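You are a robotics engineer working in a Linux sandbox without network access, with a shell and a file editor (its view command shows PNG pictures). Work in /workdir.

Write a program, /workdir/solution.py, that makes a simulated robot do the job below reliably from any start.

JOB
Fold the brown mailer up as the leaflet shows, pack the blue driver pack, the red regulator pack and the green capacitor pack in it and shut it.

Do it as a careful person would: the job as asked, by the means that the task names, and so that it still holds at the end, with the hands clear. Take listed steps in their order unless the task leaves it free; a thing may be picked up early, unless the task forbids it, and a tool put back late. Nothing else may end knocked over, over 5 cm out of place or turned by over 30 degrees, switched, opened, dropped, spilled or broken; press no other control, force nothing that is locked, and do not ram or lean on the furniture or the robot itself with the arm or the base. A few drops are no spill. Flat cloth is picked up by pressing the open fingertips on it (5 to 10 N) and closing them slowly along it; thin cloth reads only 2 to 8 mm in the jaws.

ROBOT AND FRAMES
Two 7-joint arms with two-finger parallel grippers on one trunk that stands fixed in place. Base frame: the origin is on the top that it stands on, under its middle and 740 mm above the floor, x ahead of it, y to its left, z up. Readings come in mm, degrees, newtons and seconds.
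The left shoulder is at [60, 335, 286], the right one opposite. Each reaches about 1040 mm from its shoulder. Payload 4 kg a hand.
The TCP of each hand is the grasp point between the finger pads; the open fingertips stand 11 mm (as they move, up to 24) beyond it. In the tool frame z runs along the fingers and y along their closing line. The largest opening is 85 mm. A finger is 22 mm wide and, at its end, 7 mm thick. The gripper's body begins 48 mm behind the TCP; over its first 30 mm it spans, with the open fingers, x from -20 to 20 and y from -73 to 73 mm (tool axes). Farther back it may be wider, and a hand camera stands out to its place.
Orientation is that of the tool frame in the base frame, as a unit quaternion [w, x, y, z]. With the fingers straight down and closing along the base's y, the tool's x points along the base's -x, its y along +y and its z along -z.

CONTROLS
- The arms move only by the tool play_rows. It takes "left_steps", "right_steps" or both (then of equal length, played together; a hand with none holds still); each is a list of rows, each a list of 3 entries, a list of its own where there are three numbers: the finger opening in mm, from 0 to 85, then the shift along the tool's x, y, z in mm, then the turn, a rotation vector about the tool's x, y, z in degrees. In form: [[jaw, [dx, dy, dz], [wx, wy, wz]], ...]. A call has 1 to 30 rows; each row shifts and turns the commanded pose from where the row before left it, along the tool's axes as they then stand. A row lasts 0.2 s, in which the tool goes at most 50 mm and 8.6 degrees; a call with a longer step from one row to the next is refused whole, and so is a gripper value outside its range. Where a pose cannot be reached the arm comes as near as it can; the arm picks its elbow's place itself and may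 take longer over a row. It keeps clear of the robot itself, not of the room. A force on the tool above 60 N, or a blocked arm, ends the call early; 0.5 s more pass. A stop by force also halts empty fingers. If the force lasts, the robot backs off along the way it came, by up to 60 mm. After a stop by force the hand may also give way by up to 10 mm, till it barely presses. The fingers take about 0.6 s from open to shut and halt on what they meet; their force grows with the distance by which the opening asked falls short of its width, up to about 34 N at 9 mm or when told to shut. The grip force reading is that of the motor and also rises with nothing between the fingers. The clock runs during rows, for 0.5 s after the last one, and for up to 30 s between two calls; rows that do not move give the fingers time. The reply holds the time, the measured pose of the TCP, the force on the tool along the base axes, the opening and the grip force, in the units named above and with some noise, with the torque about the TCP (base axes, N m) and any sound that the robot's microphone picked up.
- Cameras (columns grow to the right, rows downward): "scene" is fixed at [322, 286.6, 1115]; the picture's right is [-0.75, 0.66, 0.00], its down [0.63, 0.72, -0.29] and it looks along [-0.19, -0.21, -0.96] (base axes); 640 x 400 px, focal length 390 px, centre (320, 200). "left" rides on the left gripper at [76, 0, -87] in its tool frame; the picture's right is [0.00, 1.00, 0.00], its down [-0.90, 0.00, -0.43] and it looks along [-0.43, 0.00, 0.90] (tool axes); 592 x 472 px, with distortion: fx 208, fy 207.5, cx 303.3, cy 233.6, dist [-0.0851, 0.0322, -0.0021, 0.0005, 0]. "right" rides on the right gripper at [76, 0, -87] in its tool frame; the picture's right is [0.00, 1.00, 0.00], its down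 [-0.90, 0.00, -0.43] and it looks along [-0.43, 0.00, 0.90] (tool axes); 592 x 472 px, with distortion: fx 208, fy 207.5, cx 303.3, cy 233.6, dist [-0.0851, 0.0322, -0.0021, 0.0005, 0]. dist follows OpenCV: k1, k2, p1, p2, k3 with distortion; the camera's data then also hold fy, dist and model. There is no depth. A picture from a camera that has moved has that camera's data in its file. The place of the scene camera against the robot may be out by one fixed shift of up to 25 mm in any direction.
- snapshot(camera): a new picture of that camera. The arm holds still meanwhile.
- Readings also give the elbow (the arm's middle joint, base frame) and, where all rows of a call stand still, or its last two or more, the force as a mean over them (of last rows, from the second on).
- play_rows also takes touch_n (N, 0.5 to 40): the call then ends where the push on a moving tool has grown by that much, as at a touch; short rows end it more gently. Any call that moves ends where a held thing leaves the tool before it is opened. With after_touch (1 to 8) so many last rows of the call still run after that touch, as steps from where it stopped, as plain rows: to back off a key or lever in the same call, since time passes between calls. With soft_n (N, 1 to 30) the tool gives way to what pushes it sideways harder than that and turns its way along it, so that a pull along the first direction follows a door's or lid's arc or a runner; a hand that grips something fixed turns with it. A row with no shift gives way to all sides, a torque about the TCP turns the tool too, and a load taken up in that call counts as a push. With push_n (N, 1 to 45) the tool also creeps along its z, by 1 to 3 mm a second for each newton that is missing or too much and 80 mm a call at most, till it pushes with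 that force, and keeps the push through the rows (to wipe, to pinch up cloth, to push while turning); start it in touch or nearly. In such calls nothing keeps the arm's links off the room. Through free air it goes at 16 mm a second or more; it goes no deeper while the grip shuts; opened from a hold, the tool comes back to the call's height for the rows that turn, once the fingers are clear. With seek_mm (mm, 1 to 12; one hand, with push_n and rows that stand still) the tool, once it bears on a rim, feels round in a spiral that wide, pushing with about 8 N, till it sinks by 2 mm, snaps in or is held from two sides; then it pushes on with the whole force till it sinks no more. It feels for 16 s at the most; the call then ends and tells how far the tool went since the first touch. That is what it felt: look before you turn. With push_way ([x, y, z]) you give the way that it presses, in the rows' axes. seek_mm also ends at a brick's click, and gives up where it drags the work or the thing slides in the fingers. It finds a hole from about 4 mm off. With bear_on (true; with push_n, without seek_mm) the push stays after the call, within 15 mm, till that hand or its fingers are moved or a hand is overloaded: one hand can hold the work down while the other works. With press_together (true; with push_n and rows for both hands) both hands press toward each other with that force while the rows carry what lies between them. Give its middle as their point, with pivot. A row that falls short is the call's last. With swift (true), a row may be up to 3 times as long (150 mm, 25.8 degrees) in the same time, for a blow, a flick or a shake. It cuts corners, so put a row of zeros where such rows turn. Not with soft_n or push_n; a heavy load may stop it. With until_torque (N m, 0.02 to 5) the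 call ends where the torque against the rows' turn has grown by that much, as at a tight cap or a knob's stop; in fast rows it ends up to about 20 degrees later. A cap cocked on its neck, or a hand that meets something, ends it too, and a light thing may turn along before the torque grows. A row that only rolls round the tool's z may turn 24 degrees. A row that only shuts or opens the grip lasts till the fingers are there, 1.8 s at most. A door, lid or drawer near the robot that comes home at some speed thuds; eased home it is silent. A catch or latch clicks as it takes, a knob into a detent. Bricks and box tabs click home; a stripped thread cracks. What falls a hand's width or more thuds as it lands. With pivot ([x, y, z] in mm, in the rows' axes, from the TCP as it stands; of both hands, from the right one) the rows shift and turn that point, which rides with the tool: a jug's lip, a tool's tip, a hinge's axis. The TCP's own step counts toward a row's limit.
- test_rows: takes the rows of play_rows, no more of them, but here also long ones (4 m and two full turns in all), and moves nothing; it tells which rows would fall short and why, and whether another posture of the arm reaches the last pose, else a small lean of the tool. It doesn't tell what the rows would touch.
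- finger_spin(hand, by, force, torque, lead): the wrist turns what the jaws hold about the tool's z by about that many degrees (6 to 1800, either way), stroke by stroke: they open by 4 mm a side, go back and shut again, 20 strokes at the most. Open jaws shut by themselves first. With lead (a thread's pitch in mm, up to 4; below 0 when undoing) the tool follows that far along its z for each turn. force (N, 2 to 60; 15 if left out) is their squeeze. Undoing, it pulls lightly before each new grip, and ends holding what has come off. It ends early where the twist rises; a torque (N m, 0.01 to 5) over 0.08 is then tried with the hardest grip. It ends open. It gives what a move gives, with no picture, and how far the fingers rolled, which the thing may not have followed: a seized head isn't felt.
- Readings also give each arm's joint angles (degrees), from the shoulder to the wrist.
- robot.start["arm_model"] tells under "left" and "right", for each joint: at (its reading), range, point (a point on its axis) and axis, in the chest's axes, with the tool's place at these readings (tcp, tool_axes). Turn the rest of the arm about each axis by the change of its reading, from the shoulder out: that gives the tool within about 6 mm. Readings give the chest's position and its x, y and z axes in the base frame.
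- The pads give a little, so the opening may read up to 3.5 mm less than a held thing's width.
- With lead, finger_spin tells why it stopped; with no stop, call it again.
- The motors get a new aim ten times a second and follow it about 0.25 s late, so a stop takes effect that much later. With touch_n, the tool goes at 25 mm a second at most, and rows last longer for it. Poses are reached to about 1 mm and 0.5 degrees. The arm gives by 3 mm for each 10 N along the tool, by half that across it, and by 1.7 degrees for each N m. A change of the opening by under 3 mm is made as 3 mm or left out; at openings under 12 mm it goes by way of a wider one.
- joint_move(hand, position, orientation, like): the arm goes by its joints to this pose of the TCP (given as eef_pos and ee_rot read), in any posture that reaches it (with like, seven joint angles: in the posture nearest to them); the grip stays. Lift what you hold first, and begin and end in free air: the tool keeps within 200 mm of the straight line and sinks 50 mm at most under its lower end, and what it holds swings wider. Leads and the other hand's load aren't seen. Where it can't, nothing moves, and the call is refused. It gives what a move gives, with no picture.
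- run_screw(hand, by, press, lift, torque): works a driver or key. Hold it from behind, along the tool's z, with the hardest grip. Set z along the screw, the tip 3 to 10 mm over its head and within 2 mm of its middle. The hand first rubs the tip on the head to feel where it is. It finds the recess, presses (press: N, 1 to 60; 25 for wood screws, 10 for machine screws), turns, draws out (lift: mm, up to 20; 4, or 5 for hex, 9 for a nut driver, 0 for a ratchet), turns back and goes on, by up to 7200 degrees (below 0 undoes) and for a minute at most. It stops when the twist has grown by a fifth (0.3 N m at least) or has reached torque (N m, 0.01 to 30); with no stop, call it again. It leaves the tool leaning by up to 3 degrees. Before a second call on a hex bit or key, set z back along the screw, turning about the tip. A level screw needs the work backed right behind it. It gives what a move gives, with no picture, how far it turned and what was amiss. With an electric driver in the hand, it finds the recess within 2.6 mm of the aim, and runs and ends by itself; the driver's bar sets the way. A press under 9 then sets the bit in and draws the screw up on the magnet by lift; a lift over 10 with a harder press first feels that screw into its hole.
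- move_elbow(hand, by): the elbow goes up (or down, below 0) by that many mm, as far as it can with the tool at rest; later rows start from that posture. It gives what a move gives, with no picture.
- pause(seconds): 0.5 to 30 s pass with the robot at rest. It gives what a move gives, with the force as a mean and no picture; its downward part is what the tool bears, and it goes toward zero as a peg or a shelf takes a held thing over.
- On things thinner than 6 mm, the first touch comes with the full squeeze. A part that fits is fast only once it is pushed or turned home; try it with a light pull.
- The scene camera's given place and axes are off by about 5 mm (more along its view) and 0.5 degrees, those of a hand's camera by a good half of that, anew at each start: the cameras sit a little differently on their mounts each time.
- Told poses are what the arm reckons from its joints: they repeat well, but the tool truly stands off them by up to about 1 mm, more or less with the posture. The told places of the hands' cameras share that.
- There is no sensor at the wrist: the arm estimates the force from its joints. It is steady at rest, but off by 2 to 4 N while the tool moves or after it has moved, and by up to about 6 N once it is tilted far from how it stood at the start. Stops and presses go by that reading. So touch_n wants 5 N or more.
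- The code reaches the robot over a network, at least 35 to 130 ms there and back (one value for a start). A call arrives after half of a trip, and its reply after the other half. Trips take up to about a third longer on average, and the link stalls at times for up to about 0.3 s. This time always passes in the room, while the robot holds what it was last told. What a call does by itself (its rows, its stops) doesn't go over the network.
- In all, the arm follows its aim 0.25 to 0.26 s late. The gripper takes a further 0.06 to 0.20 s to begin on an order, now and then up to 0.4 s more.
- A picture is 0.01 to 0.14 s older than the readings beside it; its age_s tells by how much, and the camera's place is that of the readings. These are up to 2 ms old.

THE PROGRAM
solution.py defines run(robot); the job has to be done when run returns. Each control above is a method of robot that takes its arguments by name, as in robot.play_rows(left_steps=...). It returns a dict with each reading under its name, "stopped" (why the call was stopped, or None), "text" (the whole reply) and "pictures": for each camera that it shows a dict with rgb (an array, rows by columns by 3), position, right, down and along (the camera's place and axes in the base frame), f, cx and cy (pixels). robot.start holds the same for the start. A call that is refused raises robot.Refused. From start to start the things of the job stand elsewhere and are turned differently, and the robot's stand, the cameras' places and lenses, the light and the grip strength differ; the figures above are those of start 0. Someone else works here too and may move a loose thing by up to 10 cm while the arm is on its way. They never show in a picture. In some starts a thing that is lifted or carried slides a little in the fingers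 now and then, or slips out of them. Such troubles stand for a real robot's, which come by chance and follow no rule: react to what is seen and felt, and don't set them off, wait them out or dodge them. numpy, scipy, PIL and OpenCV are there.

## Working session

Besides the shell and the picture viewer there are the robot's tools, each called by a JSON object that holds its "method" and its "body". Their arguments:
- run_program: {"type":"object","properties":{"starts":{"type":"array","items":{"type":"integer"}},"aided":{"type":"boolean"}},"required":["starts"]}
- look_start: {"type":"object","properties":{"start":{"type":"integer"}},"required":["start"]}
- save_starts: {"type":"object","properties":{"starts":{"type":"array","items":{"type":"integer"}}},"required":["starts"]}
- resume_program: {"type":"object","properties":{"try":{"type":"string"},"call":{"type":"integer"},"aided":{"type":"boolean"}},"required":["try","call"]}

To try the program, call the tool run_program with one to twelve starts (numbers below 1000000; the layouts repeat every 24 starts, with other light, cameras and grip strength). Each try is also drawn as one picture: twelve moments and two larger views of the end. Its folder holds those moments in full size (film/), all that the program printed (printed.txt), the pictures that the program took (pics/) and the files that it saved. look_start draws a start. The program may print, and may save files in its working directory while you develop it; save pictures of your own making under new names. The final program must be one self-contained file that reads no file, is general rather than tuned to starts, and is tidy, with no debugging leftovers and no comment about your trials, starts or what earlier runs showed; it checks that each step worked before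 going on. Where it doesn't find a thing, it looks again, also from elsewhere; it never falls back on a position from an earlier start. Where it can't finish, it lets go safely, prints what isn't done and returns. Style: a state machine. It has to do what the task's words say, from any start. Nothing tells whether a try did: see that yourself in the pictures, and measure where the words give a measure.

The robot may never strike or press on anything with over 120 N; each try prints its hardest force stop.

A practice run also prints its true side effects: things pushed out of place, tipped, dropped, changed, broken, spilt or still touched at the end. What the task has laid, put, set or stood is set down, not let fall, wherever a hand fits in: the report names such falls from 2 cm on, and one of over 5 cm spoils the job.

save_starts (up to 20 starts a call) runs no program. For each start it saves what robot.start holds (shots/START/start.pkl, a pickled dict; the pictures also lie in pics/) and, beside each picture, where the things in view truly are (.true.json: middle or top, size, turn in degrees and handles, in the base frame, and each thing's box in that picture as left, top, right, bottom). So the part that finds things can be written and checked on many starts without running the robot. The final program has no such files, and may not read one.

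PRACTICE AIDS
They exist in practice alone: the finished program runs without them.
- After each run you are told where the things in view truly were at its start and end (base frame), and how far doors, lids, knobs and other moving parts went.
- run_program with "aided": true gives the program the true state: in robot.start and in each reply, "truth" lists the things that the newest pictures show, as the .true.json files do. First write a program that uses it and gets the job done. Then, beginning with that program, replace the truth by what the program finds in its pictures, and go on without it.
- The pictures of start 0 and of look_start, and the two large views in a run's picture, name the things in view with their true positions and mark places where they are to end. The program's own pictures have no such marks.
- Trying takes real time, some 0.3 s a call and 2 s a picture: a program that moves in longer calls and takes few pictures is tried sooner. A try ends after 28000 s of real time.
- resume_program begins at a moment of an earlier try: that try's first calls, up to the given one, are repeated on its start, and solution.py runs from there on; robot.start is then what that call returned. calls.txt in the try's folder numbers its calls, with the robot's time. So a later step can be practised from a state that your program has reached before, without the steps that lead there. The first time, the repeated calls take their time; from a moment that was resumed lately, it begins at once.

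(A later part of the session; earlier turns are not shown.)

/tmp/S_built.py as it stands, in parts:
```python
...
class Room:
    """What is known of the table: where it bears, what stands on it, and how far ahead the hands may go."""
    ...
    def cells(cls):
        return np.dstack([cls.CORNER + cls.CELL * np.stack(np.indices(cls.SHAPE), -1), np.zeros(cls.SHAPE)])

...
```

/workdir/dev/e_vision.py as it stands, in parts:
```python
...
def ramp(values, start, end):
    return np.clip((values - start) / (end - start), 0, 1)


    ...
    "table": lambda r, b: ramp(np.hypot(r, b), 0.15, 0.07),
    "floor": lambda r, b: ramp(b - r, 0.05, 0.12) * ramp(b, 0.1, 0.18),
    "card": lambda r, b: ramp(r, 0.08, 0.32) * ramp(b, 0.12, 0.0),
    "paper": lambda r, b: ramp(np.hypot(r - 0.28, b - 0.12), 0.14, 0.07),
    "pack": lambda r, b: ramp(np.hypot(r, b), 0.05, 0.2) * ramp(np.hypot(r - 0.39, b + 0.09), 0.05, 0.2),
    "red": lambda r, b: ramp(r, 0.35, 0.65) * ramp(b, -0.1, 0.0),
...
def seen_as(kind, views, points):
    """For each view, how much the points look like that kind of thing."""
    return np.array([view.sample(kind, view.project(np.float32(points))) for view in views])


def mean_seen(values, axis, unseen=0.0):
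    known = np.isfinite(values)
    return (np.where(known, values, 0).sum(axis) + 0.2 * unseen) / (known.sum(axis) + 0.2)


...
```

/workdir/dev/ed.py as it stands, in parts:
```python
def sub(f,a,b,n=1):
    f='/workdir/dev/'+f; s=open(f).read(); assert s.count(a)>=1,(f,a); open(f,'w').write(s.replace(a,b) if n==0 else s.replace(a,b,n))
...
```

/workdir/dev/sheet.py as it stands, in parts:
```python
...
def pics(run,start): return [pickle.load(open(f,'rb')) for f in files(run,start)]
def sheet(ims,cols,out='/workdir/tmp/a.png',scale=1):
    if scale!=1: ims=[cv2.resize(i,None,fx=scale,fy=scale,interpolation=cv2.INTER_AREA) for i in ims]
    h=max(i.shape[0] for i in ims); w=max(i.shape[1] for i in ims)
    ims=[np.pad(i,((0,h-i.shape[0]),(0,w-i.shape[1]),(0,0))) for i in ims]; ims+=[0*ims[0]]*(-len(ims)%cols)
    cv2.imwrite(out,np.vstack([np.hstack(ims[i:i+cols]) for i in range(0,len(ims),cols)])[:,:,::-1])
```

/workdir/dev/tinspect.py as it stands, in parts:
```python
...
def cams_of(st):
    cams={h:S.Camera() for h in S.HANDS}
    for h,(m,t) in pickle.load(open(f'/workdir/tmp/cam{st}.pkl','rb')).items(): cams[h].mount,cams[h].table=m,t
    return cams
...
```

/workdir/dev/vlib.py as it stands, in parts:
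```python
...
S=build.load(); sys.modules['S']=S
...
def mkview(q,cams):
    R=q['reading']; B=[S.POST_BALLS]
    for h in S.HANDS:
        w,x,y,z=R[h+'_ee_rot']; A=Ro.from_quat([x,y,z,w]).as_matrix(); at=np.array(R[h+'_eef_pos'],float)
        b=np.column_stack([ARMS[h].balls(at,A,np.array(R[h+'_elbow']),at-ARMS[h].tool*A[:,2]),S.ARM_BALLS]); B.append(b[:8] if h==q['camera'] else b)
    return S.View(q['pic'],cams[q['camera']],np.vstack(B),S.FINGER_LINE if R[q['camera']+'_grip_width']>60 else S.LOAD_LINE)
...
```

```bash
cd /workdir; cat dev/h_job.py dev/i_steps.py
```

```text
# ---------------------------------------------------------------- the robot at the table

SURVEY_HEIGHT, LOOK_HEIGHT, CAMERA_OFFSET = 470.0, 370.0, 76.0


class Bench:
    """What the robot believes about the things on the table, and the moves that all steps share."""

    def __init__(self, robot):
        self.hands = Hands(robot)
        self.arms = {hand: Arm(hand, robot.start) for hand in HANDS}
        self.room = self.place = self.holding = None
        self.angles = {name: 0.0 for name in PANELS}
        self.loose, self.packed = {}, set()

    def balls(self, hand, path):
        at, axes = sampled(path)
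        slack, joints, elbow, wrist = self.arms[hand].follow(at[None], axes[None])
        return slack[0], joints[0], self.arms[hand].balls(at, axes, elbow[0], wrist[0])

    def present_balls(self, hand):
        pose, arm = self.hands.pose(hand), self.arms[hand]
        return arm.balls(pose.at, pose.axes, np.array(self.hands.reading[hand + "_elbow"]),
                         pose.at - arm.tool * pose.axes[:, 2])

    def rise(self, hand):
        if self.hands.aim[hand].at[2] < CLEAR_HEIGHT - 10:
            self.hands.go(hand, way_up(self.hands.aim[hand]))

    def nearest(self, hand, poses):
        """Of these poses, the one within easy reach that the joints get to soonest."""
        at, axes = np.array([[p.at] for p in poses]), np.array([[p.axes] for p in poses])
        slack, joints, _, _ = self.arms[hand].follow(at, axes)
        strain = 20 * np.maximum(EASY_SLACK - slack, 0) + 5 * np.abs(joints[:, 0, 2])
        best = np.argmin(np.abs(joints[:, 0] - self.hands.joints(hand)).max(1) + strain)
        return poses[best], joints[best, 0]

    def stand_aside(self, hand):
        spot = vec(400, 430 * SIDE[hand], CLEAR_HEIGHT + 40)
        self.rise(hand)
        if np.linalg.norm(self.hands.pose(hand).at - spot) > 20:
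            poses = [Pose(spot, upright((cos(a), sin(a))), 0) for a in range(0, 360, 30)]
            self.hands.joint_move(hand, *self.nearest(hand, poses))

    def make_way(self, hand, path):
        """Sends the other hand aside if it is idle and near this hand's way."""
        other = OTHER[hand]
        if other not in (self.holding or {}):
            _, _, balls = self.balls(hand, [self.hands.aim[hand].raised(CLEAR_HEIGHT), *path])
            if (gap(balls, ARM_BALLS, self.present_balls(other), ARM_BALLS).min() < 50
                    or SIDE[other] * (self.hands.pose(other).at[1] - path[0].at[1]) < 100):
                self.stand_aside(other)

    def travel(self, hand, pose, joints):
        """Through the free air over the table; by way of the place aside if the robot finds no direct way."""
        self.rise(hand)
        self.make_way(hand, [pose])
        try:
            self.hands.joint_move(hand, pose, joints)
        except Trouble:
            for idle in set(HANDS) - set(self.holding or {}):
                self.stand_aside(idle)
            self.hands.joint_move(hand, pose, joints)

    def hover(self, hand, path):
        """Takes the hand over the beginning of a path, in the posture that suits all of it."""
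        path = from_above(path)
        self.make_way(hand, path)
        for joints in postures(self.balls(hand, path)[1][0]):
            self.travel(hand, path[0], joints)
            if self.hands.joints_allow(hand, [Pose(at, axes, 0) for at, axes in zip(*sampled(path))]):
                return
        raise Trouble(f"the joints of the {hand} arm do not allow the move")

    def view(self, hand):
        if not self.hands.laden and self.hands.aim[hand].jaw < 85:
            self.hands.go(hand, [self.hands.aim[hand].moved(jaw=85, rows=3)])
        return self.hands.look(hand)

    def look_around(self, hand, x, y):
        """Four views from one station, with the hand rolled by a quarter turn between them."""
        spot = vec(x, y, SURVEY_HEIGHT)
        out = bearing(*(spot - self.arms[hand].shoulder)[1::-1])
        poses = [Pose(spot, upright((cos(out + a), sin(out + a))), 85) for a in (-135, -45, 45, 135)]
        first, joints = self.nearest(hand, [poses[0], poses[-1]])
        self.travel(hand, first, joints)
        views = [self.view(hand)]
        for pose in poses[1:] if first is poses[0] else poses[-2::-1]:
            self.hands.go(hand, [pose], swing=23)
            views.append(self.view(hand))
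        return views

    def look_down(self, point):
        """A view from over a point, by the hand that gets there more easily."""
        ways = [vec(cos(a), sin(a), 0) for a in range(0, 360, 30)]
        centre = vec(np.clip(point[0], 190, 480), point[1], LOOK_HEIGHT)
        poses = [Pose(centre - CAMERA_OFFSET * way, upright(way), 85) for way in ways]
        poses = [pose for pose in poses if pose.at[0] > 165]
        hand = min(HANDS, key=lambda h: np.linalg.norm(self.hands.pose(h).at - centre) - 0.7 * SIDE[h] * centre[1])
        self.travel(hand, *self.nearest(hand, poses))
        return self.view(hand)

    def follow(self, hand, path, step=15.0, swing=8.0):
        """Plays a path that is given in the mailer's frame; the way to its beginning is through free air."""
        path = self.place.poses(path)
        self.approach(hand, path[0])
        self.hands.go(hand, path, step, swing)

    def approach(self, hand, pose):
        aim = self.hands.aim[hand]
        if np.linalg.norm(pose.at - aim.at) > 60:
            self.hands.go(hand, [pose.raised(min(200, aim.at[2])), pose])

    def let_go(self):
        for hand, path in (self.holding or {}).items():
            opened = self.hands.aim[hand].moved(jaw=path[0].jaw, rows=4 if path[0].jaw else 1)
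            away = [opened.back(75), *way_up(opened.back(75))]
            self.make_way(hand, away)
            self.hands.go(hand, [opened, *away])
        self.holding = None

    def take_hold(self, grip):
        """Holds the mailer as `grip` says (a path for each hand in it), unless that is so already."""
        if same_grip(grip, self.holding):
            return
        self.let_go()
        for hand, path in grip.items():
            self.hover(hand, self.place.poses(path))
            self.confirm(hand)
            self.holding = {**(self.holding or {}), hand: path}
            self.follow(hand, path, 25)
            if path[-1].jaw < path[0].jaw and not 1.0 < self.hands.width(hand) < 9.0:
                raise Trouble("the fingers did not get the card")
        self.holding = grip

    def check_bearing(self, hand):
        if self.hands.force(hand)[2] < 10:
            raise Trouble("the holding hand does not bear on the mailer")

    def confirm(self, hand):
        """Looks whether the mailer still lies where the step was planned for."""
        planned = self.place
        self.see_mailer(hand)
        if np.linalg.norm(self.place.origin - planned.origin) > 15 or abs(wrap(self.place.yaw - planned.yaw)) > 6:
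            raise Trouble("the mailer is not where it was")

    def drag(self, grip, places):
        self.take_hold(grip)
        stopped = self.hands.play({hand: [place.poses([path[-1].moved()])[0] for place in places]
                                   for hand, path in grip.items()})
        hand, path = next(iter(grip.items()))
        pose = self.hands.pose(hand)
        spin = pose.axes @ path[-1].axes.T
        yaw = np.degrees(np.arctan2(spin[1, 0], spin[0, 0]))
        self.place = Place(*(pose.at - turn(EZ, yaw) @ path[-1].at)[:2], yaw) if stopped else places[-1]
        if stopped:
            raise Trouble(stopped)

    def grips(self):
        if self.angles["lid"] > 15:
            return []
        if self.angles["front"] < 60:
            here = Sites([self.place.x, self.place.y, self.place.yaw])
            return [dict(zip(HANDS, cage)) for cage in CAGES
                    if all(self.able(hand, path[-1:], here)[0] >= LEAST_SLACK for hand, path in zip(HANDS, cage))]
        pinches = SHALLOW_PINCHES if self.packed else DEEP_PINCHES
        return [{hand: path} for path in pinches.values() for hand in HANDS]

    def plan(self, ways, shapes=({},)):
        planner = Planner(self.arms, self.room, self.place, self.angles, self.loose)
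        return planner.plan(ways, shapes, self.grips())

    def prepare(self, ways, shapes=({},)):
        """Clears the way, slides the mailer to where the step can be done, takes hold of it, and brings
        the working hand over it. Returns the way chosen and that hand."""
        for _ in range(5):
            plan = self.plan(ways, shapes)
            if plan is None:
                raise Trouble("no place was found where the arms can do this")
            if not plan.blocking:
                break
            self.set_aside(plan.blocking[0], [place.origin for _, places in plan.drags for place in places])
        else:
            raise Trouble("packs keep lying in the way")
        for grip, places in plan.drags:
            self.drag(grip, places)
        if plan.way.holds:
            self.take_hold({OTHER[plan.worker]: plan.way.holds[0]})
            self.hover(plan.worker, self.place.poses(plan.way.work))
            self.confirm(plan.worker)
        else:
            self.let_go()
        return plan.way, plan.worker

    # -- packs

    def able(self, hand, path, sites):
        return Reach(self.arms[hand], self.room, from_above(path), sites).slack

    def takes(self, choices):
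        """Those of the grasps that a hand can reach."""
        place = self.loose[choices[0].name]
        reaches = [(grasp, hand, Reach(self.arms[hand], self.room, from_above(grasp.take), Sites([place.x, place.y, place.yaw])))
                   for grasp in choices for hand in HANDS]
        return [Take(grasp, hand, reach) for grasp, hand, reach in reaches if reach.slack[0] >= LEAST_SLACK]

    def unhindered(self, takes):
        """Those of the takes that keep clear of the mailer, which is slid away first if there are none."""
        for _ in range(2):
            card = self.place.to_base(mailer_points(self.angles))
            clear = [take for take in takes if card[:, 2].max() < 9 or take.room_left(card[card[:, 2] > 8]) > 3]
            if clear or not takes:
                return clear
            plan = self.plan([Way([[Pose(vec(0, 0, CLEAR_HEIGHT), upright(EX), 0)]], take=take) for take in takes[:6]])
            for grip, places in plan.drags if plan else []:
                self.drag(grip, places)
            self.let_go()
        return []

    def pick(self, hand, grasp):
        name = grasp.name
        planned = self.loose[name]
        self.hover(hand, planned.poses(grasp.take))
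        self.approach(hand, planned.poses([grasp.take[0].moved((0, 0, 40))])[0])
        self.see_pack(hand, name)
        place = self.loose[name]
        if np.linalg.norm(place.origin - planned.origin) > 25 or abs(wrap(place.yaw - planned.yaw)) > 20:
            raise Trouble(f"the {name} pack is not where it was")
        self.hands.go(hand, place.poses(grasp.take), 25)
        if abs(self.hands.width(hand) + 1.5 - grasp.width) > 5:
            raise Trouble(f"the fingers did not get the {name} pack")
        self.hands.laden = True

    def carry_path(self, hand, start, goal):
        """A low way over the table that keeps the hand and its load off the mailer and the robot."""
        card = self.place.to_base(mailer_points(self.angles))
        spin = Rotation.from_matrix(goal.axes @ start.axes.T).as_rotvec(degrees=True)[2]
        middle = (start.at + goal.at) / 2
        vias = [middle, *self.place.to_base([(-150, -60, 0), (150, -60, 0)]), *[middle + shift * EX for shift in (80, 160)]]
        best = (np.inf, None)
        for rise, via, swing in product((0, 50), vias, (spin, spin - 360 * np.sign(spin))):
            corners = np.array([start.at, vec(*via[:2], middle[2]), goal.at]) + rise * EZ
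            lengths = np.cumsum([0, *np.linalg.norm(np.diff(corners, axis=0), axis=1)]) + np.arange(3)
            path = [Pose([np.interp(share * lengths[-1], lengths, c) for c in corners.T], turn(EZ, share * swing) @ start.axes, 0)
                    for share in np.linspace(0, 1, int(lengths[-1] / 40 + abs(swing) / 20) + 2)]
            slack, joints, balls = self.balls(hand, [start, *path, goal])
            load = np.array([p.at + 20 * p.axes[:, 2] for p in path])
            free = min(gap(balls, ARM_BALLS, card, 0).min(), post_gap(balls[:, 8:], ARM_BALLS[8:], hand).min(), post_gap(load, 55).min(),
                       self.room.clutter_gap(balls, ARM_BALLS).min(), self.room.clutter_gap(load, 55).min())
            low = load[np.abs(self.place.from_base(load)[:, :2]).max(1) > 40]
            free = min(free, gap(low, vec(52), card[card[:, 2] > 80], 0) if len(low) and (card[:, 2] > 80).any() else 99)
            overhang = np.maximum(30 - self.room.inside(load), 0).max()
            cost = lengths[-1] + abs(swing) + 3 * rise + 10 * overhang
            if slack >= LEAST_SLACK / 2 and free > 3 and joints[:, 1].min() > 8 and cost < best[0]:
                best = (cost, [*path, goal])
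        return best[1]

    def carry(self, hand, grasp, path):
        """Lifts the pack in the hand and takes it over the beginning of `path`."""
        start = self.hands.aim[hand].moved((0, 0, 100))
        self.hands.go(hand, [start], 30)
        route = self.carry_path(hand, start, path[0])
        if route is None:
            self.hover(hand, path)
            self.approach(hand, path[0])
        else:
            self.make_way(hand, route)
            self.hands.go(hand, route, 30)
        if abs(self.hands.width(hand) + 1.5 - grasp.width) > 5:
            raise Trouble(f"the {grasp.name} pack slipped")

    def set_down(self, hand, path):
        _, down, opened, away = path
        self.hands.go(hand, [down.moved((0, 0, 25))], 25)
        stopped = self.hands.play({hand: [down.moved((0, 0, -2))]}, 5, touch_n=8)
        early = self.hands.pose(hand).at[2] - down.at[2]
        if stopped and early > 14:
            raise Trouble("the pack met something on its way down")
        self.hands.laden = False
        self.hands.go(hand, [self.hands.aim[hand].moved(jaw=opened.jaw, rows=5), away], 25)
        self.rise(hand)

    def set_aside(self, name, busy=()):
        """Moves a loose pack to a spot away from the work, from which a hand can take it nearly upright."""
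        self.let_go()
        place = self.loose[name]
        takes = self.unhindered(self.takes(grasps(name, ALL_TILTS)) or self.takes(awkward_grasps(name)))
        rows = np.array(list(product(range(0, 500, 30), range(-600, 601, 30), range(0, 360, 30))), float)
        spots = np.column_stack([rows[:, :2], np.full(len(rows), 11)])
        card = self.place.to_base(mailer_points(self.angles))
        free = np.min([self.room.inside(spots) + 10, self.room.clutter_gap(spots) - 20, post_gap(spots) - 10,
                       np.linalg.norm(spots[:, None, :2] - card[:, :2], axis=2).min(1) - 20,
                       *[pack_gap(other, at, spots) - 40 for other, at in self.loose.items() if other != name]], 0)
        busy = np.array([vec(250, 0, 0), self.place.origin, *busy])
        away = np.minimum(np.linalg.norm(spots[:, None] - busy, axis=2).min(1), 470)
        cost = 0.15 * np.linalg.norm(spots - place.origin, axis=1) + 0.1 * np.abs(wrap(rows[:, 2] - place.yaw)) - away
        keep = np.flatnonzero(free > 60)
        keep = keep[np.argsort(cost[keep])[:1500]]
        sites, best = Sites(rows[keep]), (np.inf,)
        again = np.max([self.able(hand, [g.shut], sites) for g in grasps(name, (0, 20, -20)) for hand in HANDS], 0)
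        for take in takes:
            slack = np.minimum(self.able(take.hand, [take.grasp.shut], sites), again)
            total = np.where(slack >= LEAST_SLACK + 2, cost[keep] + take.cost / 3, np.inf)
            if total.min() < best[0]:
                best = (total.min(), take.hand, take.grasp, Place(*sites.rows[total.argmin()]))
        if best[0] == np.inf:
            raise Trouble(f"the {name} pack cannot be moved")
        _, hand, grasp, spot = best
        path = grasp.put(spot, 0)
        self.pick(hand, grasp)
        self.carry(hand, grasp, path)
        self.set_down(hand, path)
        self.loose[name] = spot


# ---------------------------------------------------------------- the state machine

class Job(Bench):
    """Each state does one step or finds it done, and returns the state that follows."""

    tries = 0

    def nearer_side(self, sides):
        return max(sides, key=lambda side: side * self.place.axes[0, 0])

    def make_room(self):
        """Packs that lie close to the robot's posts are fetched while the blank is still flat."""
        name = next((name for name in self.loose if not self.takes(grasps(name, PACKING_TILTS))), None)
        if name is None:
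            return "front_wall"
        self.set_aside(name)
        return "make_room"

    def front_wall(self):
        if self.angles["front"] > 83:
            return "back_wall"
        way, worker = self.prepare(front_wall_ways(self.angles, (-1.5, 0.0, -2.5)[self.tries % 3]), [{"front": a} for a in (20, 90, 150)])
        self.follow(worker, way.work)
        self.rise(worker)
        self.let_go()
        self.inspect(["front"])
        return "front_wall"

    def back_wall(self):
        if self.angles["back"] > 52:
            return "ears"
        way, worker = self.prepare(back_wall_ways(), [{"back": a} for a in (8, 30, 60, 90, 130)])
        (under, fold), (grip, tipping, hold), holder = way.stages, way.holds, OTHER[worker]
        self.follow(holder, tipping, 5, 3)
        self.follow(worker, under, 20)
        self.follow(holder, grip[-1:], 5, 3)
        self.let_go()
        self.holding = {worker: under}
        self.hover(holder, self.place.poses(hold))
        self.holding = {holder: hold}
        self.follow(holder, hold, 25)
        self.follow(worker, fold, 25)
        self.rise(worker)
        self.let_go()
        self.inspect(["back", "lid"])
        return "back_wall"

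    def ears(self):
        open_ears = {side: [wall for wall in ("back", "front") if self.angles[wall + " ear", side] < 72] for side in (1, -1)}
        sides = [side for side in (1, -1) if open_ears[side]]
        if not sides:
            return "sides"
        side = self.nearer_side(sides)
        way, worker = self.prepare(ear_ways(self.angles, side, open_ears[side]))
        for stage in way.stages:
            self.follow(worker, stage, 20)
        self.rise(worker)
        self.let_go()
        self.inspect(["back", ("back ear", side), ("front ear", side)])
        return "ears"

    def sides(self):
        sides = [side for side in (1, -1) if self.angles["inner", side] < 75 or self.angles["outer", side] < 84]
        if not sides:
            return "packs"
        side = self.nearer_side(sides)
        shapes = [{("outer", side): a} for a in (10, 40, 70)] + [{"back": 90}]
        way, worker = self.prepare(side_ways(self.angles, side), shapes)
        (under, roll, seat, home), (grip, tipping), holder = way.stages, way.holds, OTHER[worker]
        self.follow(holder, tipping, 5, 2)
        self.follow(worker, under, 20)
        self.follow(holder, [grip[-1].moved((0, 0, -1))], 5, 2)
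        self.follow(worker, roll)
        self.follow(worker, seat)
        self.follow(worker, home)
        self.rise(worker)
        self.let_go()
        self.inspect(["front", "back", ("outer", side), ("top", side), ("inner", side)])
        return "sides"

    def packs(self):
        name = next((name for name in PACKS if name not in self.packed), None)
        if name is None:
            return "flap"
        ways = [way for take in self.takes(grasps(name, PACKING_TILTS)) for way in packing_ways(take)]
        if not ways:
            self.set_aside(name)
            return "packs"
        way, hand = self.prepare(ways)
        self.pick(hand, way.take.grasp)
        self.carry(hand, way.take.grasp, self.place.poses(way.work))
        self.confirm(hand)
        self.hands.go(hand, self.place.poses(way.work[:1]))
        self.set_down(hand, self.place.poses(way.work))
        del self.loose[name]
        self.packed.add(name)
        self.inspect([])
        return "packs"

    def flap(self):
        if self.angles["flap"] > 55:
            return "wings"
        way, worker = self.prepare(flap_ways(self.angles))
        take, fold = way.stages
        self.follow(worker, take, 20)
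        self.follow(worker, fold, 20)
        self.rise(worker)
        self.let_go()
        self.inspect(["lid", "flap"])
        return "flap"

    def wings(self):
        sides = [side for side in (1, -1) if self.angles["wing", side] < 88]
        if not sides:
            return "lid"
        side = self.nearer_side(sides)
        way, worker = self.prepare(wing_ways(self.angles, side, 154))
        self.follow(worker, way.work)
        self.rise(worker)
        self.let_go()
        self.inspect(["lid", "flap", ("wing", side)])
        return "wings"

    def lid(self):
        if self.angles["lid"] > 84:
            return "done"
        way, worker = self.prepare(lid_ways(self.angles))
        push, tuck, shut = way.stages
        for stage in (push, tuck):
            self.check_bearing(OTHER[worker])
            self.follow(worker, stage)
        self.hands.play({worker: self.place.poses(shut)}, touch_n=14)
        self.hands.wait(7)
        self.hands.go(worker, [self.hands.aim[worker].moved((0, 0, 50), rows=8)])
        self.rise(worker)
        self.let_go()
        self.inspect(["lid", "flap"])
        return "lid"
```

```bash
cd /workdir; cat dev/run.py dev/mock.py dev/rooms.py dev/build.py dev/go.sh dev/lg.sh dev/py dev/vlib.py dev/tsurvey.py dev/sheet.py
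```

```text
# dev wrapper: logging, truth eyes, pickled states (dev only)
import sys,os,glob,pickle,time,re,traceback,types; sys.path.insert(0,'/workdir/dev')
import numpy as np, build, rooms
S=build.load(); sys.modules['S']=S
np.set_printoptions(precision=0,suppress=True,linewidth=200)
LOG=None
def log(*a):
    global LOG
    if LOG is None: LOG=open('log.txt','w')
    print(*a,file=LOG); LOG.flush()
TN={'front wall':'front','back wall':'back','lid':'lid','tuck flap':'flap'}
for w,s in(('left',-1),('right',1)):
    for a,b in(('front ear','front ear'),('back ear','back ear'),('outer wall','outer'),('wall top','top'),('inner wall','inner'),('lid wing','wing')): TN[w+' '+a]=(b,s)
def short(k): return {'front':'F','back':'B','lid':'L','flap':'T'}[k] if isinstance(k,str) else ''.join(w[0] for w in k[0].split())+'+-'[k[1]<0]
PN={'red':'red regulator pack','green':'green capacitor pack','blue':'blue driver pack'}
class Spy:
    def __init__(s,robot):
        s.r=robot; s.tag=None; s.start=robot.start; s.Refused=robot.Refused; s.truth={}; s.fresh=set(); s.t=robot.start['t']; s.job=None; s.last={}; s.verbose=0; s.n=0; s.rep=robot.start; s.note(robot.start)
    def note(s,rep):
        s.fresh=set(); s.t=rep.get('t',s.t); s.rep={**s.rep,**rep}
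        for t in rep.get('truth',[]) or []:
            if isinstance(t,dict): s.truth[t['name']]=t; s.fresh.add(t['name'])
        for l in rep.get('text','').split('\n'):
            if any(w in l for w in('sound','heard','short','click')): log('   >>%.0f'%s.t,l[:160])
        if rep.get('stopped'): log('   stopped %.0f:'%s.t,rep['stopped'][:150])
    def box(s): t=s.truth['brown mailer']; return S.Place(t['centre'][0],t['centre'][1],t['yaw'])
    def pack(s,n): t=s.truth[PN[n]]; return S.Place(t['centre'][0],t['centre'][1],t['yaw'])
    def angles(s,fresh=False): return {v:s.truth['brown mailer '+k]['now'] for k,v in TN.items() if 'brown mailer '+k in (s.fresh if fresh else s.truth)}
    def st(s,tag,hands=True):
        if 'brown mailer' not in s.truth: log('%5.1f %s'%(s.t,tag)); return
        m=s.truth['brown mailer']; f=s.job.place if s.job and s.job.place else s.box(); R=s.rep
        hs=' '.join('%s%s F%s g%.0f'%(h[0].upper(),f.from_base(R[h+'_eef_pos']),np.array(R[h+'_wrist_force'])@f.axes,R[h+'_grip_width']) for h in S.HANDS if R[h+'_eef_pos'][2]<300) if hands else ''
        hs=re.sub(r'\s+',' ',hs.replace('.','')).replace('[ ','[')
        A=s.angles(); ch={k:v for k,v in A.items() if abs(v-getattr(s,'last',{}).get(k,0))>0.6 or not hands and abs(v)>0.6}; s.last={**getattr(s,'last',{}),**ch}
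        log('%5.1f %s'%(s.t,tag),hs,'|%s%d,%d,%d y%d t%d|'%('' if 'brown mailer' in s.fresh else '?',*m['centre'],m['yaw'],m['tilt']),' '.join('%s=%.0f'%(short(k),v) for k,v in ch.items()),*['tab%s'%np.array2string(S.on_panel(A,('inner',d),d*240,30)[::2],precision=1) for d in(1,-1) if A.get(('inner',d),0)>70 and any(k[1]==d and k[0] in('outer','top','inner') for k in ch)])
    def __getattr__(s,name):
        fn=getattr(s.__dict__['r'],name)
        def call(**k):
            try: rep=fn(**k)
            except s.Refused as e: log('   refused',name,str(e)[:200]); raise
            if name=='test_rows':
                if 'every row' not in rep['text']: log('   test',np.array(s.rep[list(k)[0][:-6]+'_joint angles']),rep['text'][:200])
                return rep
            s.note(rep)
            if name=='snapshot':
                s.n+=1; pic=rep['pictures'][k['camera']]; j=s.job
                pickle.dump(dict(pic=pic,camera=k['camera'],truth=dict(s.truth),fresh=set(s.fresh),t=s.t,tag=s.tag,belief=j and j.place and ((j.place.x,j.place.y,j.place.yaw),dict(j.angles)),reading={a:b for a,b in s.rep.items() if a.startswith(('left','right'))}),open('pic_%06.1f_%s.pkl'%(s.t,k['camera']),'wb'))
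            elif s.verbose and name!='joint_move': s.st(name[:4])
            return rep
        return call
class TruthJob(S.Job):
    def survey(s):
        spy=s.hands.robot; s.room=rooms.room(S,s.layout); spy.tag='survey'
        for h in S.HANDS: s.rise(h)
        for x,y in((340,400),(290,110)):
            for h in S.HANDS: s.look_around(h,x,y*S.SIDE[h])
        s.place=spy.box(); s.loose={n:spy.pack(n) for n in PN}
        return 'make_room'
    def see_mailer(s,hand,free=()):
        spy=s.hands.robot; spy.tag='see'; s.view(hand)
        if 'brown mailer' in spy.fresh: s.place=spy.box()
    def inspect(s,free):
        spy=s.hands.robot; spy.tag=('inspect',tuple(free))
        for p in ((-70,-30,0),(70,110,0)) if s.angles['wing',1]<80 or s.angles['wing',-1]<80 else ((-120,-140,0),(120,-140,0)): s.look_down(s.place.to_base(p))
        s.place=spy.box(); s.angles.update(spy.angles())
    fine=lambda s,path:0
    def follow(s,hand,path,*a):
        n=s.fine(path)
        if not n: return super().follow(hand,path,*a)
        if len(path)>n: super().follow(hand,path[:-n],*a)
        for p in path[-n:]: s.hands.go(hand,s.place.poses([p]),*(a or (15,)))
    def see_pack(s,hand,name):
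        spy=s.hands.robot; spy.tag=('pack',name); s.hands.look(hand); p=spy.pack(name); old=s.loose[name]
        s.loose[name]=S.Place(p.x,p.y,old.yaw+S.wrap(2*(p.yaw-old.yaw))/2)
def _plan(s,ways,shapes=({},)):
    t=time.process_time(); p=_plan0(s,ways,shapes)
    log('   plan %.0fs:'%(time.process_time()-t),p and ('way %d by %s'%(ways.index(p.way),p.worker),[(list(g),str(pl[-1])) for g,pl in p.drags],p.blocking)); return p
_plan0=S.Bench.plan; S.Bench.plan=_plan
def save(job,state):
    d={k:v for k,v in job.__dict__.items() if k not in('hands','holding')}
    key=None
    if job.holding and len(job.holding)==1:
        (h,path),=job.holding.items()
        key=next(((h,n,k) for n in('DEEP_PINCHES','SHALLOW_PINCHES') for k,v in getattr(S,n).items() if v is path),(h,None,path))
    spy=job.hands.robot
    pickle.dump((d,key,job.hands.aim,state,spy.truth,{k:v for k,v in spy.rep.items() if k not in('pictures','arm_model')}),open('state_%06.1f.pkl'%spy.t,'wb'))
def begin(robot,cls=TruthJob,resume=None):
    spy=Spy(robot); state='survey'
    if resume:
        fs=glob.glob('/workdir/runs/%s/state_*.pkl'%resume); f=min(fs,key=lambda f:abs(float(f.split('_')[-1][:-4])-spy.t)); log('resume',f,spy.t)
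        d,key,aim,state,truth,rep=pickle.load(open(f,'rb'))
        job=cls.__new__(cls); job.__dict__.update(d); spy.start={**rep,**robot.start}; spy.rep=spy.start; spy.truth={**truth,**spy.truth}
        job.hands=S.Hands(spy); job.hands.aim=aim
        st=pickle.load(open('/workdir/shots/%d/start.pkl'%job.layout,'rb')); job.arms={h:S.Arm(h,st) for h in S.HANDS}
        job.packed=set(job.packed)
        if isinstance(job,TruthJob): job.room=rooms.room(S,job.layout)
        job.holding=key and {key[0]:getattr(S,key[1])[key[2]] if key[1] else key[2]}
    else:
        job=cls(spy)
        e=np.array(robot.start['left_eef_pos'])
        job.layout=min(range(24),key=lambda i:np.linalg.norm(np.array(START[i])-[*e,*robot.start['right_eef_pos']]))
    spy.job=job
    return job,state,spy
def drive(job,state,until='done',verbose=(),limit=4):
    spy=job.hands.robot; n=0; last=None
    while state!=until and state!='done':
        n=n+1 if state==last else 0; last=state; job.tries=n
        if n>limit: log('too often'); break
        save(job,state); spy.st('== '+state,False); spy.verbose=state in verbose or verbose=='all'
        try: state=getattr(job,state)()
        except S.Trouble as e: log('TROUBLE',e); spy.st('at'); break
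    save(job,state); spy.st('== end '+state,False); return state
START=pickle.load(open('/workdir/dev/starts.pkl','rb'))
# kinematic stand-in for the robot: tests planning and code paths offline (dev only)
import sys,os,json,glob,pickle,time; sys.path.insert(0,'/workdir/dev')
os.environ['OMP_NUM_THREADS']=os.environ['OPENBLAS_NUM_THREADS']='1'
import numpy as np, build, rooms
from scipy.spatial.transform import Rotation as Ro
S=build.load()
EXTRA={3:{'red':(230,180,20)},16:{'red':(250,330,40)},22:{'green':(150,-470,30)}}
class Mock:
    class Refused(Exception): pass
    def __init__(s,i):
        s.start=pickle.load(open(f'/workdir/shots/{i}/start.pkl','rb')); s.r=dict(s.start); s.arms={h:S.Arm(h,s.start) for h in S.HANDS}; s.job=None; s.calls=0; s.notes=[]
    def set(s,h,at,R,jaw,q=None):
        x,y,z,w=Ro.from_matrix(R).as_quat(); s.r[h+'_eef_pos']=at; s.r[h+'_ee_rot']=[w,x,y,z]
        sl,j,e,_=s.arms[h].follow(at[None,None],R[None,None]); s.r[h+'_joint angles']=j[0,0]; s.r[h+'_elbow']=e[0,0]
        if jaw is not None:
            w=max(jaw,3)
            if s.job.grasp and jaw==0: w=s.job.grasp.width-1
            s.r[h+'_grip_width']=w
        return sl[0]
    def get(s,h):
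        w,x,y,z=s.r[h+'_ee_rot']; return np.array(s.r[h+'_eef_pos'],float),Ro.from_quat([x,y,z,w]).as_matrix()
    def rep(s,dt): s.r['t']+=dt; s.calls+=1; return {**s.r,'stopped':None}
    def play_rows(s,left_steps=None,right_steps=None,**k):
        for h,rows in(('left',left_steps),('right',right_steps)):
            if rows:
                at,R=s.get(h); n=len(rows); assert n<=30
                for jaw,d,w in rows:
                    assert np.linalg.norm(d)<=50 and np.linalg.norm(w)<=(24 if np.linalg.norm(d)<1e-6 and np.hypot(w[0],w[1])<1e-6 else 8.6) and 0<=jaw<=85,(jaw,d,w)
                    at=at+R@d; R=R@Ro.from_rotvec(w,degrees=True).as_matrix()
                if s.set(h,at,R,jaw)<0: s.notes.append('SLACK')
        return s.rep(0.2*n+0.5)
    def joint_move(s,hand,position,orientation,like):
        w,x,y,z=orientation; dt=np.abs(np.array(like)-s.r[hand+'_joint angles']).max()/20+1
        s.set(hand,np.array(position),Ro.from_quat([x,y,z,w]).as_matrix(),None); s.r[hand+'_joint angles']=np.array(like); return s.rep(dt)
    def snapshot(s,camera): return {'pictures':{camera:None}}
    def test_rows(s,**k): return {'text':''}
    def pause(s,seconds): return s.rep(seconds)
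AFTER={'front':89,'back':65,'lid':-12,'back ear':88,'front ear':88,'outer':90,'top':90,'inner':90,'wing':91,'flap':67}
class MockJob(S.Job):
    grasp=None
    def see_mailer(s,*a,**k): pass
    def see_pack(s,*a,**k): pass
    def inspect(s,free,*a,**k):
        for p in ((-70,-30,0),(70,110,0)): s.look_down(s.place.to_base(p))
        for n in free: s.angles[n]=AFTER[n if isinstance(n,str) else n[0]]
        if any(n[0]=='outer' for n in free) or s.angles['outer',1]+s.angles['outer',-1]>80: s.angles['back']=89
        if s.state=='lid': s.angles.update(lid=90,flap=90)
    def pick(s,h,g): s.grasp=g; super().pick(h,g)
    def set_down(s,h,p): super().set_down(h,p); s.grasp=None
    def set_aside(s,name,*a):
        super().set_aside(name,*a); p=s.loose[name]; s.out+='[%s>%.0f,%.0f]'%(name[0],p.x,p.y)
    def carry_path(s,*a):
        r=super().carry_path(*a); s.out+='J' if r is None else 'H' if max(p.at[2] for p in r)>200 else ''; return r
    def plan(s,ways,shapes=({},)):
        p=super().plan(ways,shapes)
        if p and not p.blocking:
            q=p.drags[-1][1][-1] if p.drags else s.place
            s.out+=' %s:%s%d'%(s.state[:2],p.worker[0],ways.index(p.way))+('*%d(%.0f,%.0f,%.0f)'%(len(p.drags),q.x,q.y,S.wrap(q.yaw)) if p.drags else '')
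        return p
def setup(i):
    T={}
    for f in glob.glob(f'/workdir/shots/{i}/pics/*.true.json'):
        for t in json.load(open(f))['things']: T[t['name']]=t
    P=lambda t:S.Place(*t['centre'][:2],t['yaw'])
    m=Mock(i); j=MockJob(m); m.job=j; j.room=rooms.room(S,i); j.place=P(T['brown mailer']); j.out=''
    j.loose={n.split()[0]:P(t) for n,t in T.items() if n.endswith('pack') and 'goal' not in n}; j.loose.update({k:S.Place(*v) for k,v in EXTRA.get(i,{}).items()})
    return m,j
def sim(i,until='done'):
    m,j=setup(i); j.state='make_room'; t=time.process_time()
    try:
        for h in S.HANDS: j.rise(h)
        for x,y in((340,400),(290,110)):
            for h in S.HANDS: j.look_around(h,x,y*S.SIDE[h])
        for n in range(40):
            if j.state in('done',until): break
            j.state=getattr(j,j.state)()
            if len(j.out)>330: break
    except S.Trouble as e: j.out+=' TROUBLE(%s) %s'%(j.state,e)
    print('%2d t=%.0f calls=%d cpu=%.0f'%(i,m.r['t'],m.calls,time.process_time()-t),j.out,*set(m.notes),flush=True)
if __name__=='__main__':
    from multiprocessing import Pool
    L=[int(a) for a in sys.argv[1:]] or range(24)
    Pool(2).map(sim,L,1)
# hand-made table maps per layout (dev only)
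import numpy as np
EDGE={0:(315,-410),3:(435,-745),5:(470,-760),6:(410,-625),7:(405,-715),8:(360,-470),9:(410,-615),10:(365,-465),11:(460,-760),12:(410,-555),13:(415,-520),14:(425,-610),15:(455,-670),16:(365,-570),17:(470,-615),18:(460,-505),19:(410,-520),20:(365,-570),21:(515,-700),22:(315,-605),23:(375,-570)}
WALL={1:(640,565),2:(635,570),4:(650,960)}
def room(S,n):
    n%=24; c=S.Room.cells(); x,y=c[...,0],c[...,1]
    if n in EDGE:
        e,r=EDGE[n]; top=(x<e)&(x>e-710)&(y>r)
        cl=((y>r+1130)&(x<e-100))|((x<min(-10,e-440))&(y<r+470))|(x<e-710)
        return S.Room(top,cl,e+330)
    e,l=WALL[n]; top=(x<e)&(x>e-700)&(y<l)
    def box(cx,cy,a,b,yaw):
        p=S.Place(cx,cy,yaw).from_base(c); return (abs(p[...,0])<a/2+5)&(abs(p[...,1])<b/2+5)
    L={1:(475,315,-79),2:(428,330,-85),4:(512,729,-93)}[n]; d=l-960
    cl=box(L[0],L[1],420,193,L[2])|box(e-168,-428+d,420,193,-90)|box(e-450,-330+d,340,160,-90)|(y>l+150)
    return S.Room(top,cl,e)
import glob,sys,types
def source(): return ''.join(open(f).read() for f in sorted(glob.glob('/workdir/dev/[a-z]_*.py')))
def load():
    m=types.ModuleType('S'); open('/tmp/S_built.py','w').write(source()); exec(compile(source(),'/tmp/S_built.py','exec'),m.__dict__); return m
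if __name__=='__main__': open('/workdir/solution.py','w').write(source())
#!/bin/bash
# usage: go.sh 'begin args' 'drive args' [extra code]
cat > /workdir/solution.py <<F
import sys; sys.path.insert(0,'/workdir/dev')
from run import *
def run(robot):
    job,state,spy=begin(robot,$1)
    $3
    drive(job,state,$2)
F
cd /workdir && python3 -c "import solution"
#!/bin/bash
d=$(ls -d /workdir/runs/$1*|tail -1); cut -c1-${2:-170} $d/log.txt | awk '!/play/ || /=/'
#!/bin/bash
PYTHONPATH=/workdir/dev:$PYTHONPATH OMP_NUM_THREADS=1 OPENBLAS_NUM_THREADS=1 exec python3 "$@"
# offline helpers for the vision (dev only)
import os,sys; os.environ['OMP_NUM_THREADS']=os.environ['OPENBLAS_NUM_THREADS']='1'
from sheet import *
import build,time
from scipy.spatial.transform import Rotation as Ro
cv2.setNumThreads(1)
S=build.load(); sys.modules['S']=S
np.set_printoptions(precision=1,suppress=True,linewidth=200)
PN={'red':'red regulator pack','green':'green capacitor pack','blue':'blue driver pack'}
TN={'front wall':'front','back wall':'back','lid':'lid','tuck flap':'flap'}
for w,s in(('left',-1),('right',1)):
    for a,b in(('front ear','front ear'),('back ear','back ear'),('outer wall','outer'),('wall top','top'),('inner wall','inner'),('lid wing','wing')): TN[w+' '+a]=(b,s)
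def short(k): return {'front':'F','back':'B','lid':'L','flap':'T'}[k] if isinstance(k,str) else ''.join(w[0] for w in k[0].split())+'+-'[k[1]<0]
def tplace(q,n='brown mailer'): t=q['truth'][PN.get(n,n)]; return S.Place(*t['centre'][:2],t['yaw'])
def tangles(q): return {v:q['truth'].get('brown mailer '+k,{'now':0})['now'] for k,v in TN.items()}
ST=pickle.load(open('/workdir/shots/0/start.pkl','rb')); ARMS={h:S.Arm(h,ST) for h in S.HANDS}
def mkview(q,cams):
    R=q['reading']; B=[S.POST_BALLS]
    for h in S.HANDS:
        w,x,y,z=R[h+'_ee_rot']; A=Ro.from_quat([x,y,z,w]).as_matrix(); at=np.array(R[h+'_eef_pos'],float)
        b=np.column_stack([ARMS[h].balls(at,A,np.array(R[h+'_elbow']),at-ARMS[h].tool*A[:,2]),S.ARM_BALLS]); B.append(b[:8] if h==q['camera'] else b)
    return S.View(q['pic'],cams[q['camera']],np.vstack(B),S.FINGER_LINE if R[q['camera']+'_grip_width']>60 else S.LOAD_LINE)
def diff(p,t,sym=360): return np.array([p.x-t.x,p.y-t.y,(p.yaw-t.yaw+sym/2)%sym-sym/2])
def draw(fig,v,scale=3,half=110,reach=2):
    e=S.Edges(fig,v,reach); im=v.images['rgb'].copy(); im[~v.clear]*=0.5; im=cv2.resize(np.uint8(im),None,fx=scale,fy=scale,interpolation=cv2.INTER_CUBIC)
    for p,s,o in zip(v.project(fig.points[e.index]+e.rim),e.strength,e.outline):
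        cv2.circle(im,tuple(np.int32((p+.5)*scale)),1,((0,255,0) if o else (0,255,255)) if s>0.3 else ((255,0,0) if o else (255,0,255)),-1)
    u,w=np.int32(np.clip(v.project(fig.points).mean(0),half,(592-half,472-half))*scale); h=half*scale
    return im[w-h:w+h,u-h:u+h]
from vlib import *
def one(st):
    P=pics('044',st)[:16]; t0=time.time()
    cams={h:S.Camera() for h in S.HANDS}; V=[mkview(q,cams) for q in P]
    for c in cams.values(): c.balance([v for v in V if v.camera is c])
    cells=S.Room.cells()[::3,::3].reshape(-1,3)
    f=S.located(S.Figure(S.MAILER,S.Place(0,0,0),{}),V,cells,range(0,360,6)); t1=time.time()
    d0=diff(f.place,tplace(P[-1])); s0=f.score(V)
    f=S.fitted(f,V,{},list(cams.values()),reaches=(4,3,2,2,1.5))
    m=np.concatenate([e.misses(f)[e.strength>.5] for e in [S.Edges(f,v,2) for v in V]])
    out=f'{st} {d0} {diff(f.place,tplace(P[-1]))} {s0:.0f}>{f.score(V):.0f} sup{np.array(f.support(V))*[100,1]} bias {np.median(m):.2f} sd {m.std():.2f} t{t1-t0:.1f},{time.time()-t1:.1f}\n   '+' '.join(np.array2string(c.mount,precision=2) for c in cams.values())+'\n  '
    cells=S.Room.cells()[::2,::2].reshape(-1,3); cells=cells[(np.abs(cells[:,1])<850)&(cells[:,0]>-100)&(cells[:,0]<600)]
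    for n in PN:
        t1=time.time(); g=S.located(S.pack_figure(n,S.Place(0,0,0)),V,cells,range(0,180,12))
        out+=f' {n} {diff(g.place,tplace(P[-1],n),180)} sup{np.array(g.support(V))*[100,1]} t{time.time()-t1:.1f}'
    print(out,flush=True)
    pickle.dump({h:(c.mount,c.table) for h,c in cams.items()},open(f'/workdir/tmp/cam{st}.pkl','wb'))
    if st==8: sheet([draw(f,v) for v in V[8:14]],3,scale=0.85)
from multiprocessing import Pool
Pool(2).map(one,[int(a) for a in sys.argv[1:]] or (0,1,2,4,8,16,21,22),1)
import glob,pickle,cv2,numpy as np,sys
def files(run,start): return sorted(glob.glob(f'/workdir/runs/{run}_start{start}/pic_*.pkl'),key=lambda f:f.split('pic_')[1])
def pics(run,start): return [pickle.load(open(f,'rb')) for f in files(run,start)]
def sheet(ims,cols,out='/workdir/tmp/a.png',scale=1):
    if scale!=1: ims=[cv2.resize(i,None,fx=scale,fy=scale,interpolation=cv2.INTER_AREA) for i in ims]
    h=max(i.shape[0] for i in ims); w=max(i.shape[1] for i in ims)
    ims=[np.pad(i,((0,h-i.shape[0]),(0,w-i.shape[1]),(0,0))) for i in ims]; ims+=[0*ims[0]]*(-len(ims)%cols)
    cv2.imwrite(out,np.vstack([np.hstack(ims[i:i+cols]) for i in range(0,len(ims),cols)])[:,:,::-1])
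```

```bash
cd /workdir; cat dev/maps2.py dev/tinspect.py dev/ed.py; ls tmp | head -30; ls runs/044_start8 | head -50
```

```text
import sys,json,glob; sys.path.insert(0,'dev')
from vis0 import *; from lib0 import *
tiles=[]
OUT=[(95,-126),(150,-123),(150,-61),(237,-54),(237,54),(150,61),(150,123),(87,128),(146,180),(146,215),(87,236),(83,303)]
OUT=np.array(OUT+[(-x,y) for x,y in OUT[::-1]],float)
for i in range(24):
    d=pickle.load(open(f'shots/{i}/start.pkl','rb'))
    T={}
    for f in glob.glob(f'shots/{i}/pics/*.true.json'):
        for t in json.load(open(f))['things']: T[t['name']]=t
    s=0.24
    M=Rz(-90)
    im=ortho(d['pictures']['scene'],V(0,0,0),M,-750,750,-250,650,s,0).copy()
    im=np.clip(im*(90/np.median(im[im.sum(2)>0])),0,255).astype('uint8')
    px=lambda x,y:(int((750-y)*s),int((650-x)*s))
    for x in (300,400): cv2.line(im,px(x,750),px(x,-750),(255,255,0) if x==400 else (255,0,255),1)
    for c,r in(((0,0),45),((60,330),48),((60,-330),48)): cv2.circle(im,px(*c),int(r*s),(255,0,0),1)
    line=str(i)
    for n,col in(('brown mailer',(255,255,255)),('blue driver pack',(80,160,255)),('red regulator pack',(255,60,60)),('green capacitor pack',(0,255,0))):
        if n not in T: line+=' %s missing'%n[:4]; continue
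        t=T[n]; line+=' %s(%d,%d,%d)'%(n[:2],t['centre'][0],t['centre'][1],t['yaw'])
        P=OUT if n[1]=='r' and n[0]=='b' else np.array([(-1,-1),(1,-1),(1,1),(-1,1)])*np.array(t['size'][:2])/2
        P=P@Rz(t['yaw'])[:2,:2].T+t['centre'][:2]
        cv2.polylines(im,[np.array([px(*p) for p in P])],True,col,1)
    print(line)
    cv2.putText(im,str(i),(5,18),0,0.6,(255,255,255),2)
    tiles.append(im)
m=np.vstack([np.hstack(tiles[4*r:4*r+4]) for r in range(6)])
cv2.imwrite('tmp/a.png',m[:,:,::-1]); print(m.shape)
from vlib import *
HOPE={'front':89,'back':65,'lid':-14,'back ear':88,'front ear':88,'outer':90,'top':90,'inner':90,'wing':91,'flap':67}
def cams_of(st):
    cams={h:S.Camera() for h in S.HANDS}
    for h,(m,t) in pickle.load(open(f'/workdir/tmp/cam{st}.pkl','rb')).items(): cams[h].mount,cams[h].table=m,t
    return cams
def one(job):
    run,st,a,b=job; cams=cams_of(st); V=[mkview(q,cams) for q in(a,b)]; free=a['tag'][1]; T=tangles(b); t0=time.time()
    place,ang=a['belief']; hoped={n:HOPE[n if isinstance(n,str) else n[0]] for n in free}
    if free==('front',): hoped.update({('front ear',s):-24 for s in(1,-1)})
    if any(n[0]=='outer' for n in free): hoped.update(back=88,front=89)
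    if free==('back',)+free[1:] and len(free)==3: hoped['back']=ang['back']
    if free[:2]==('lid','flap') and len(free)==2 and ang['wing',1]>80: hoped.update(lid=90,flap=90)
    if run=='044' and st==8 and a['t']>600: return
    ang={k:(0.0 if abs(v)<1.6 else v) for k,v in ang.items()}
    for s in(1,-1):
        if ang['inner',s]>70: ang.update({(n,s):90 for n in('front ear','back ear','outer','top','inner')})
    if ang['inner',1]==ang['inner',-1]==90: ang.update(front=90,back=90)
    O=[hoped,{k:ang[k] for k in hoped}]
    if any(n[0]=='outer' for n in free):
        s=free[-1][1]; hoped.update({'front':90,'back':90,('front ear',s):90,('back ear',s):90}); O.append({('outer',s):50,('top',s):56,('inner',s):42})
    f=S.unfolded(S.Figure(S.MAILER,S.Place(*place),dict(ang)),V,O)
    print(run,st,'%4.0f'%a['t'],diff(f.place,tplace(b)),'sup%.0f/%d'%tuple(np.array(f.support(V))*[100,1]),' '.join('%s%s=%.0f%+.1f'%('*'*(k in hoped),short(k),T[k],f.angles[k]-T[k]) for k in T if k in hoped or abs(f.angles[k]-T[k])>2),'t%.0f'%(time.time()-t0),flush=True)
    return [draw(f,v) for v in V]
if __name__=='__main__':
    J=[]
    for run,st in(('044',0),('044',4),('044',16),('044',22),('044',8),('046',8),('047',8),('048',8)):
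        P=[p for p in pics(run,st) if p['tag'][0]=='inspect']; J+=[(run,st,a,b) for a,b in zip(P[::2],P[1::2])]
    from multiprocessing import Pool
    R=Pool(2).map(one,J,1); pickle.dump({(j[0],j[1],round(j[2]['t'])):r for j,r in zip(J,R)},open('/workdir/tmp/draws.pkl','wb'))
def sub(f,a,b,n=1):
    f='/workdir/dev/'+f; s=open(f).read(); assert s.count(a)>=1,(f,a); open(f,'w').write(s.replace(a,b) if n==0 else s.replace(a,b,n))
def cut(f,a,b,new):
    f='/workdir/dev/'+f; s=open(f).read(); i=s.index(a); j=s.index(b,i) if b else len(s); open(f,'w').write(s[:i]+new+s[j:])
a.png
b.png
blank.npy
c1.py
c2.py
c3.py
c4.py
cam0.pkl
cam1.pkl
cam16.pkl
cam2.pkl
cam21.pkl
cam22.pkl
cam4.pkl
cam8.pkl
d1.py
d2.py
draws.pkl
leaf.png
m0.png
m1.png
m2.png
m3.png
mock.txt
s1.py
s2.py
t.py
calls.txt
film
film.png
log.txt
pic_0007.9_left.pkl
pic_0010.2_left.pkl
pic_0012.4_left.pkl
pic_0014.7_left.pkl
pic_0017.2_right.pkl
pic_0019.5_right.pkl
pic_0021.8_right.pkl
pic_0024.0_right.pkl
pic_0027.3_left.pkl
pic_0029.7_left.pkl
pic_0032.0_left.pkl
pic_0034.2_left.pkl
pic_0037.8_right.pkl
pic_0040.0_right.pkl
pic_0042.2_right.pkl
pic_0044.5_right.pkl
pic_0062.4_left.pkl
pic_0104.6_left.pkl
pic_0117.7_right.pkl
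pic_0153.8_left.pkl
pic_0155.8_left.pkl
pic_0170.2_right.pkl
pic_0189.8_left.pkl
pic_0253.4_right.pkl
pic_0263.9_left.pkl
pic_0272.5_right.pkl
pic_0294.8_right.pkl
pic_0303.0_left.pkl
pic_0340.3_right.pkl
pic_0344.2_left.pkl
pic_0355.0_right.pkl
pic_0380.1_right.pkl
pic_0389.0_left.pkl
pic_0432.1_left.pkl
pic_0434.5_left.pkl
pic_0445.0_right.pkl
pic_0458.9_left.pkl
pic_0499.6_left.pkl
pic_0502.0_left.pkl
pic_0513.2_right.pkl
pic_0535.0_right.pkl
pic_0550.4_left.pkl
pic_0586.4_left.pkl
pic_0590.3_left.pkl
pic_0600.2_right.pkl
pic_0616.8_left.pkl
```

View /workdir/start0/pics/000_scene.png

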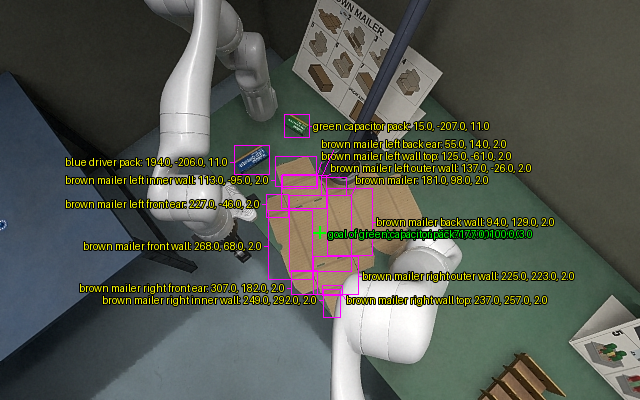

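```bash
cd /workdir; python3 - <<'E'
import sys; sys.path.insert(0,'dev')
from ed import *
sub('e_vision.py','"floor": lambda r, b: ramp(b - r, 0.05, 0.12) * ramp(b, 0.1, 0.18),','"floor": lambda r, b: ramp(b - r, -0.12, -0.04) * ramp(b, 0.08, 0.15),')
sub('e_vision.py','    "paper": lambda r, b: ramp(np.hypot(r - 0.28, b - 0.12), 0.14, 0.07),\n','')
E
cat > dev/troom.py <<'E'
from vlib import *
from tinspect import cams_of
import rooms
ims=[]
for st in (0,1,2,4,8,16,21,22):
    P=pics('044',st)[:16]; cams=cams_of(st); V=[mkview(q,cams) for q in P]
    c=S.Room.cells()
    t=S.seen_as('table',V,c); f=S.seen_as('floor',V,c)
    n=np.isfinite(t).sum(0)
    im=np.dstack([1-S.mean_seen(t,0)-S.mean_seen(f,0),S.mean_seen(t,0),S.mean_seen(f,0)])*(n>0)[...,None]
    im=np.uint8(np.clip(im,0,1)*255)[::-1,::-1].copy()
    cv2.putText(im,str(st),(5,18),0,0.6,(255,255,255),2)
    ims.append(im)
sheet(ims,2,scale=1.4)
E
dev/py dev/troom.py
```

```text
(no output)
```

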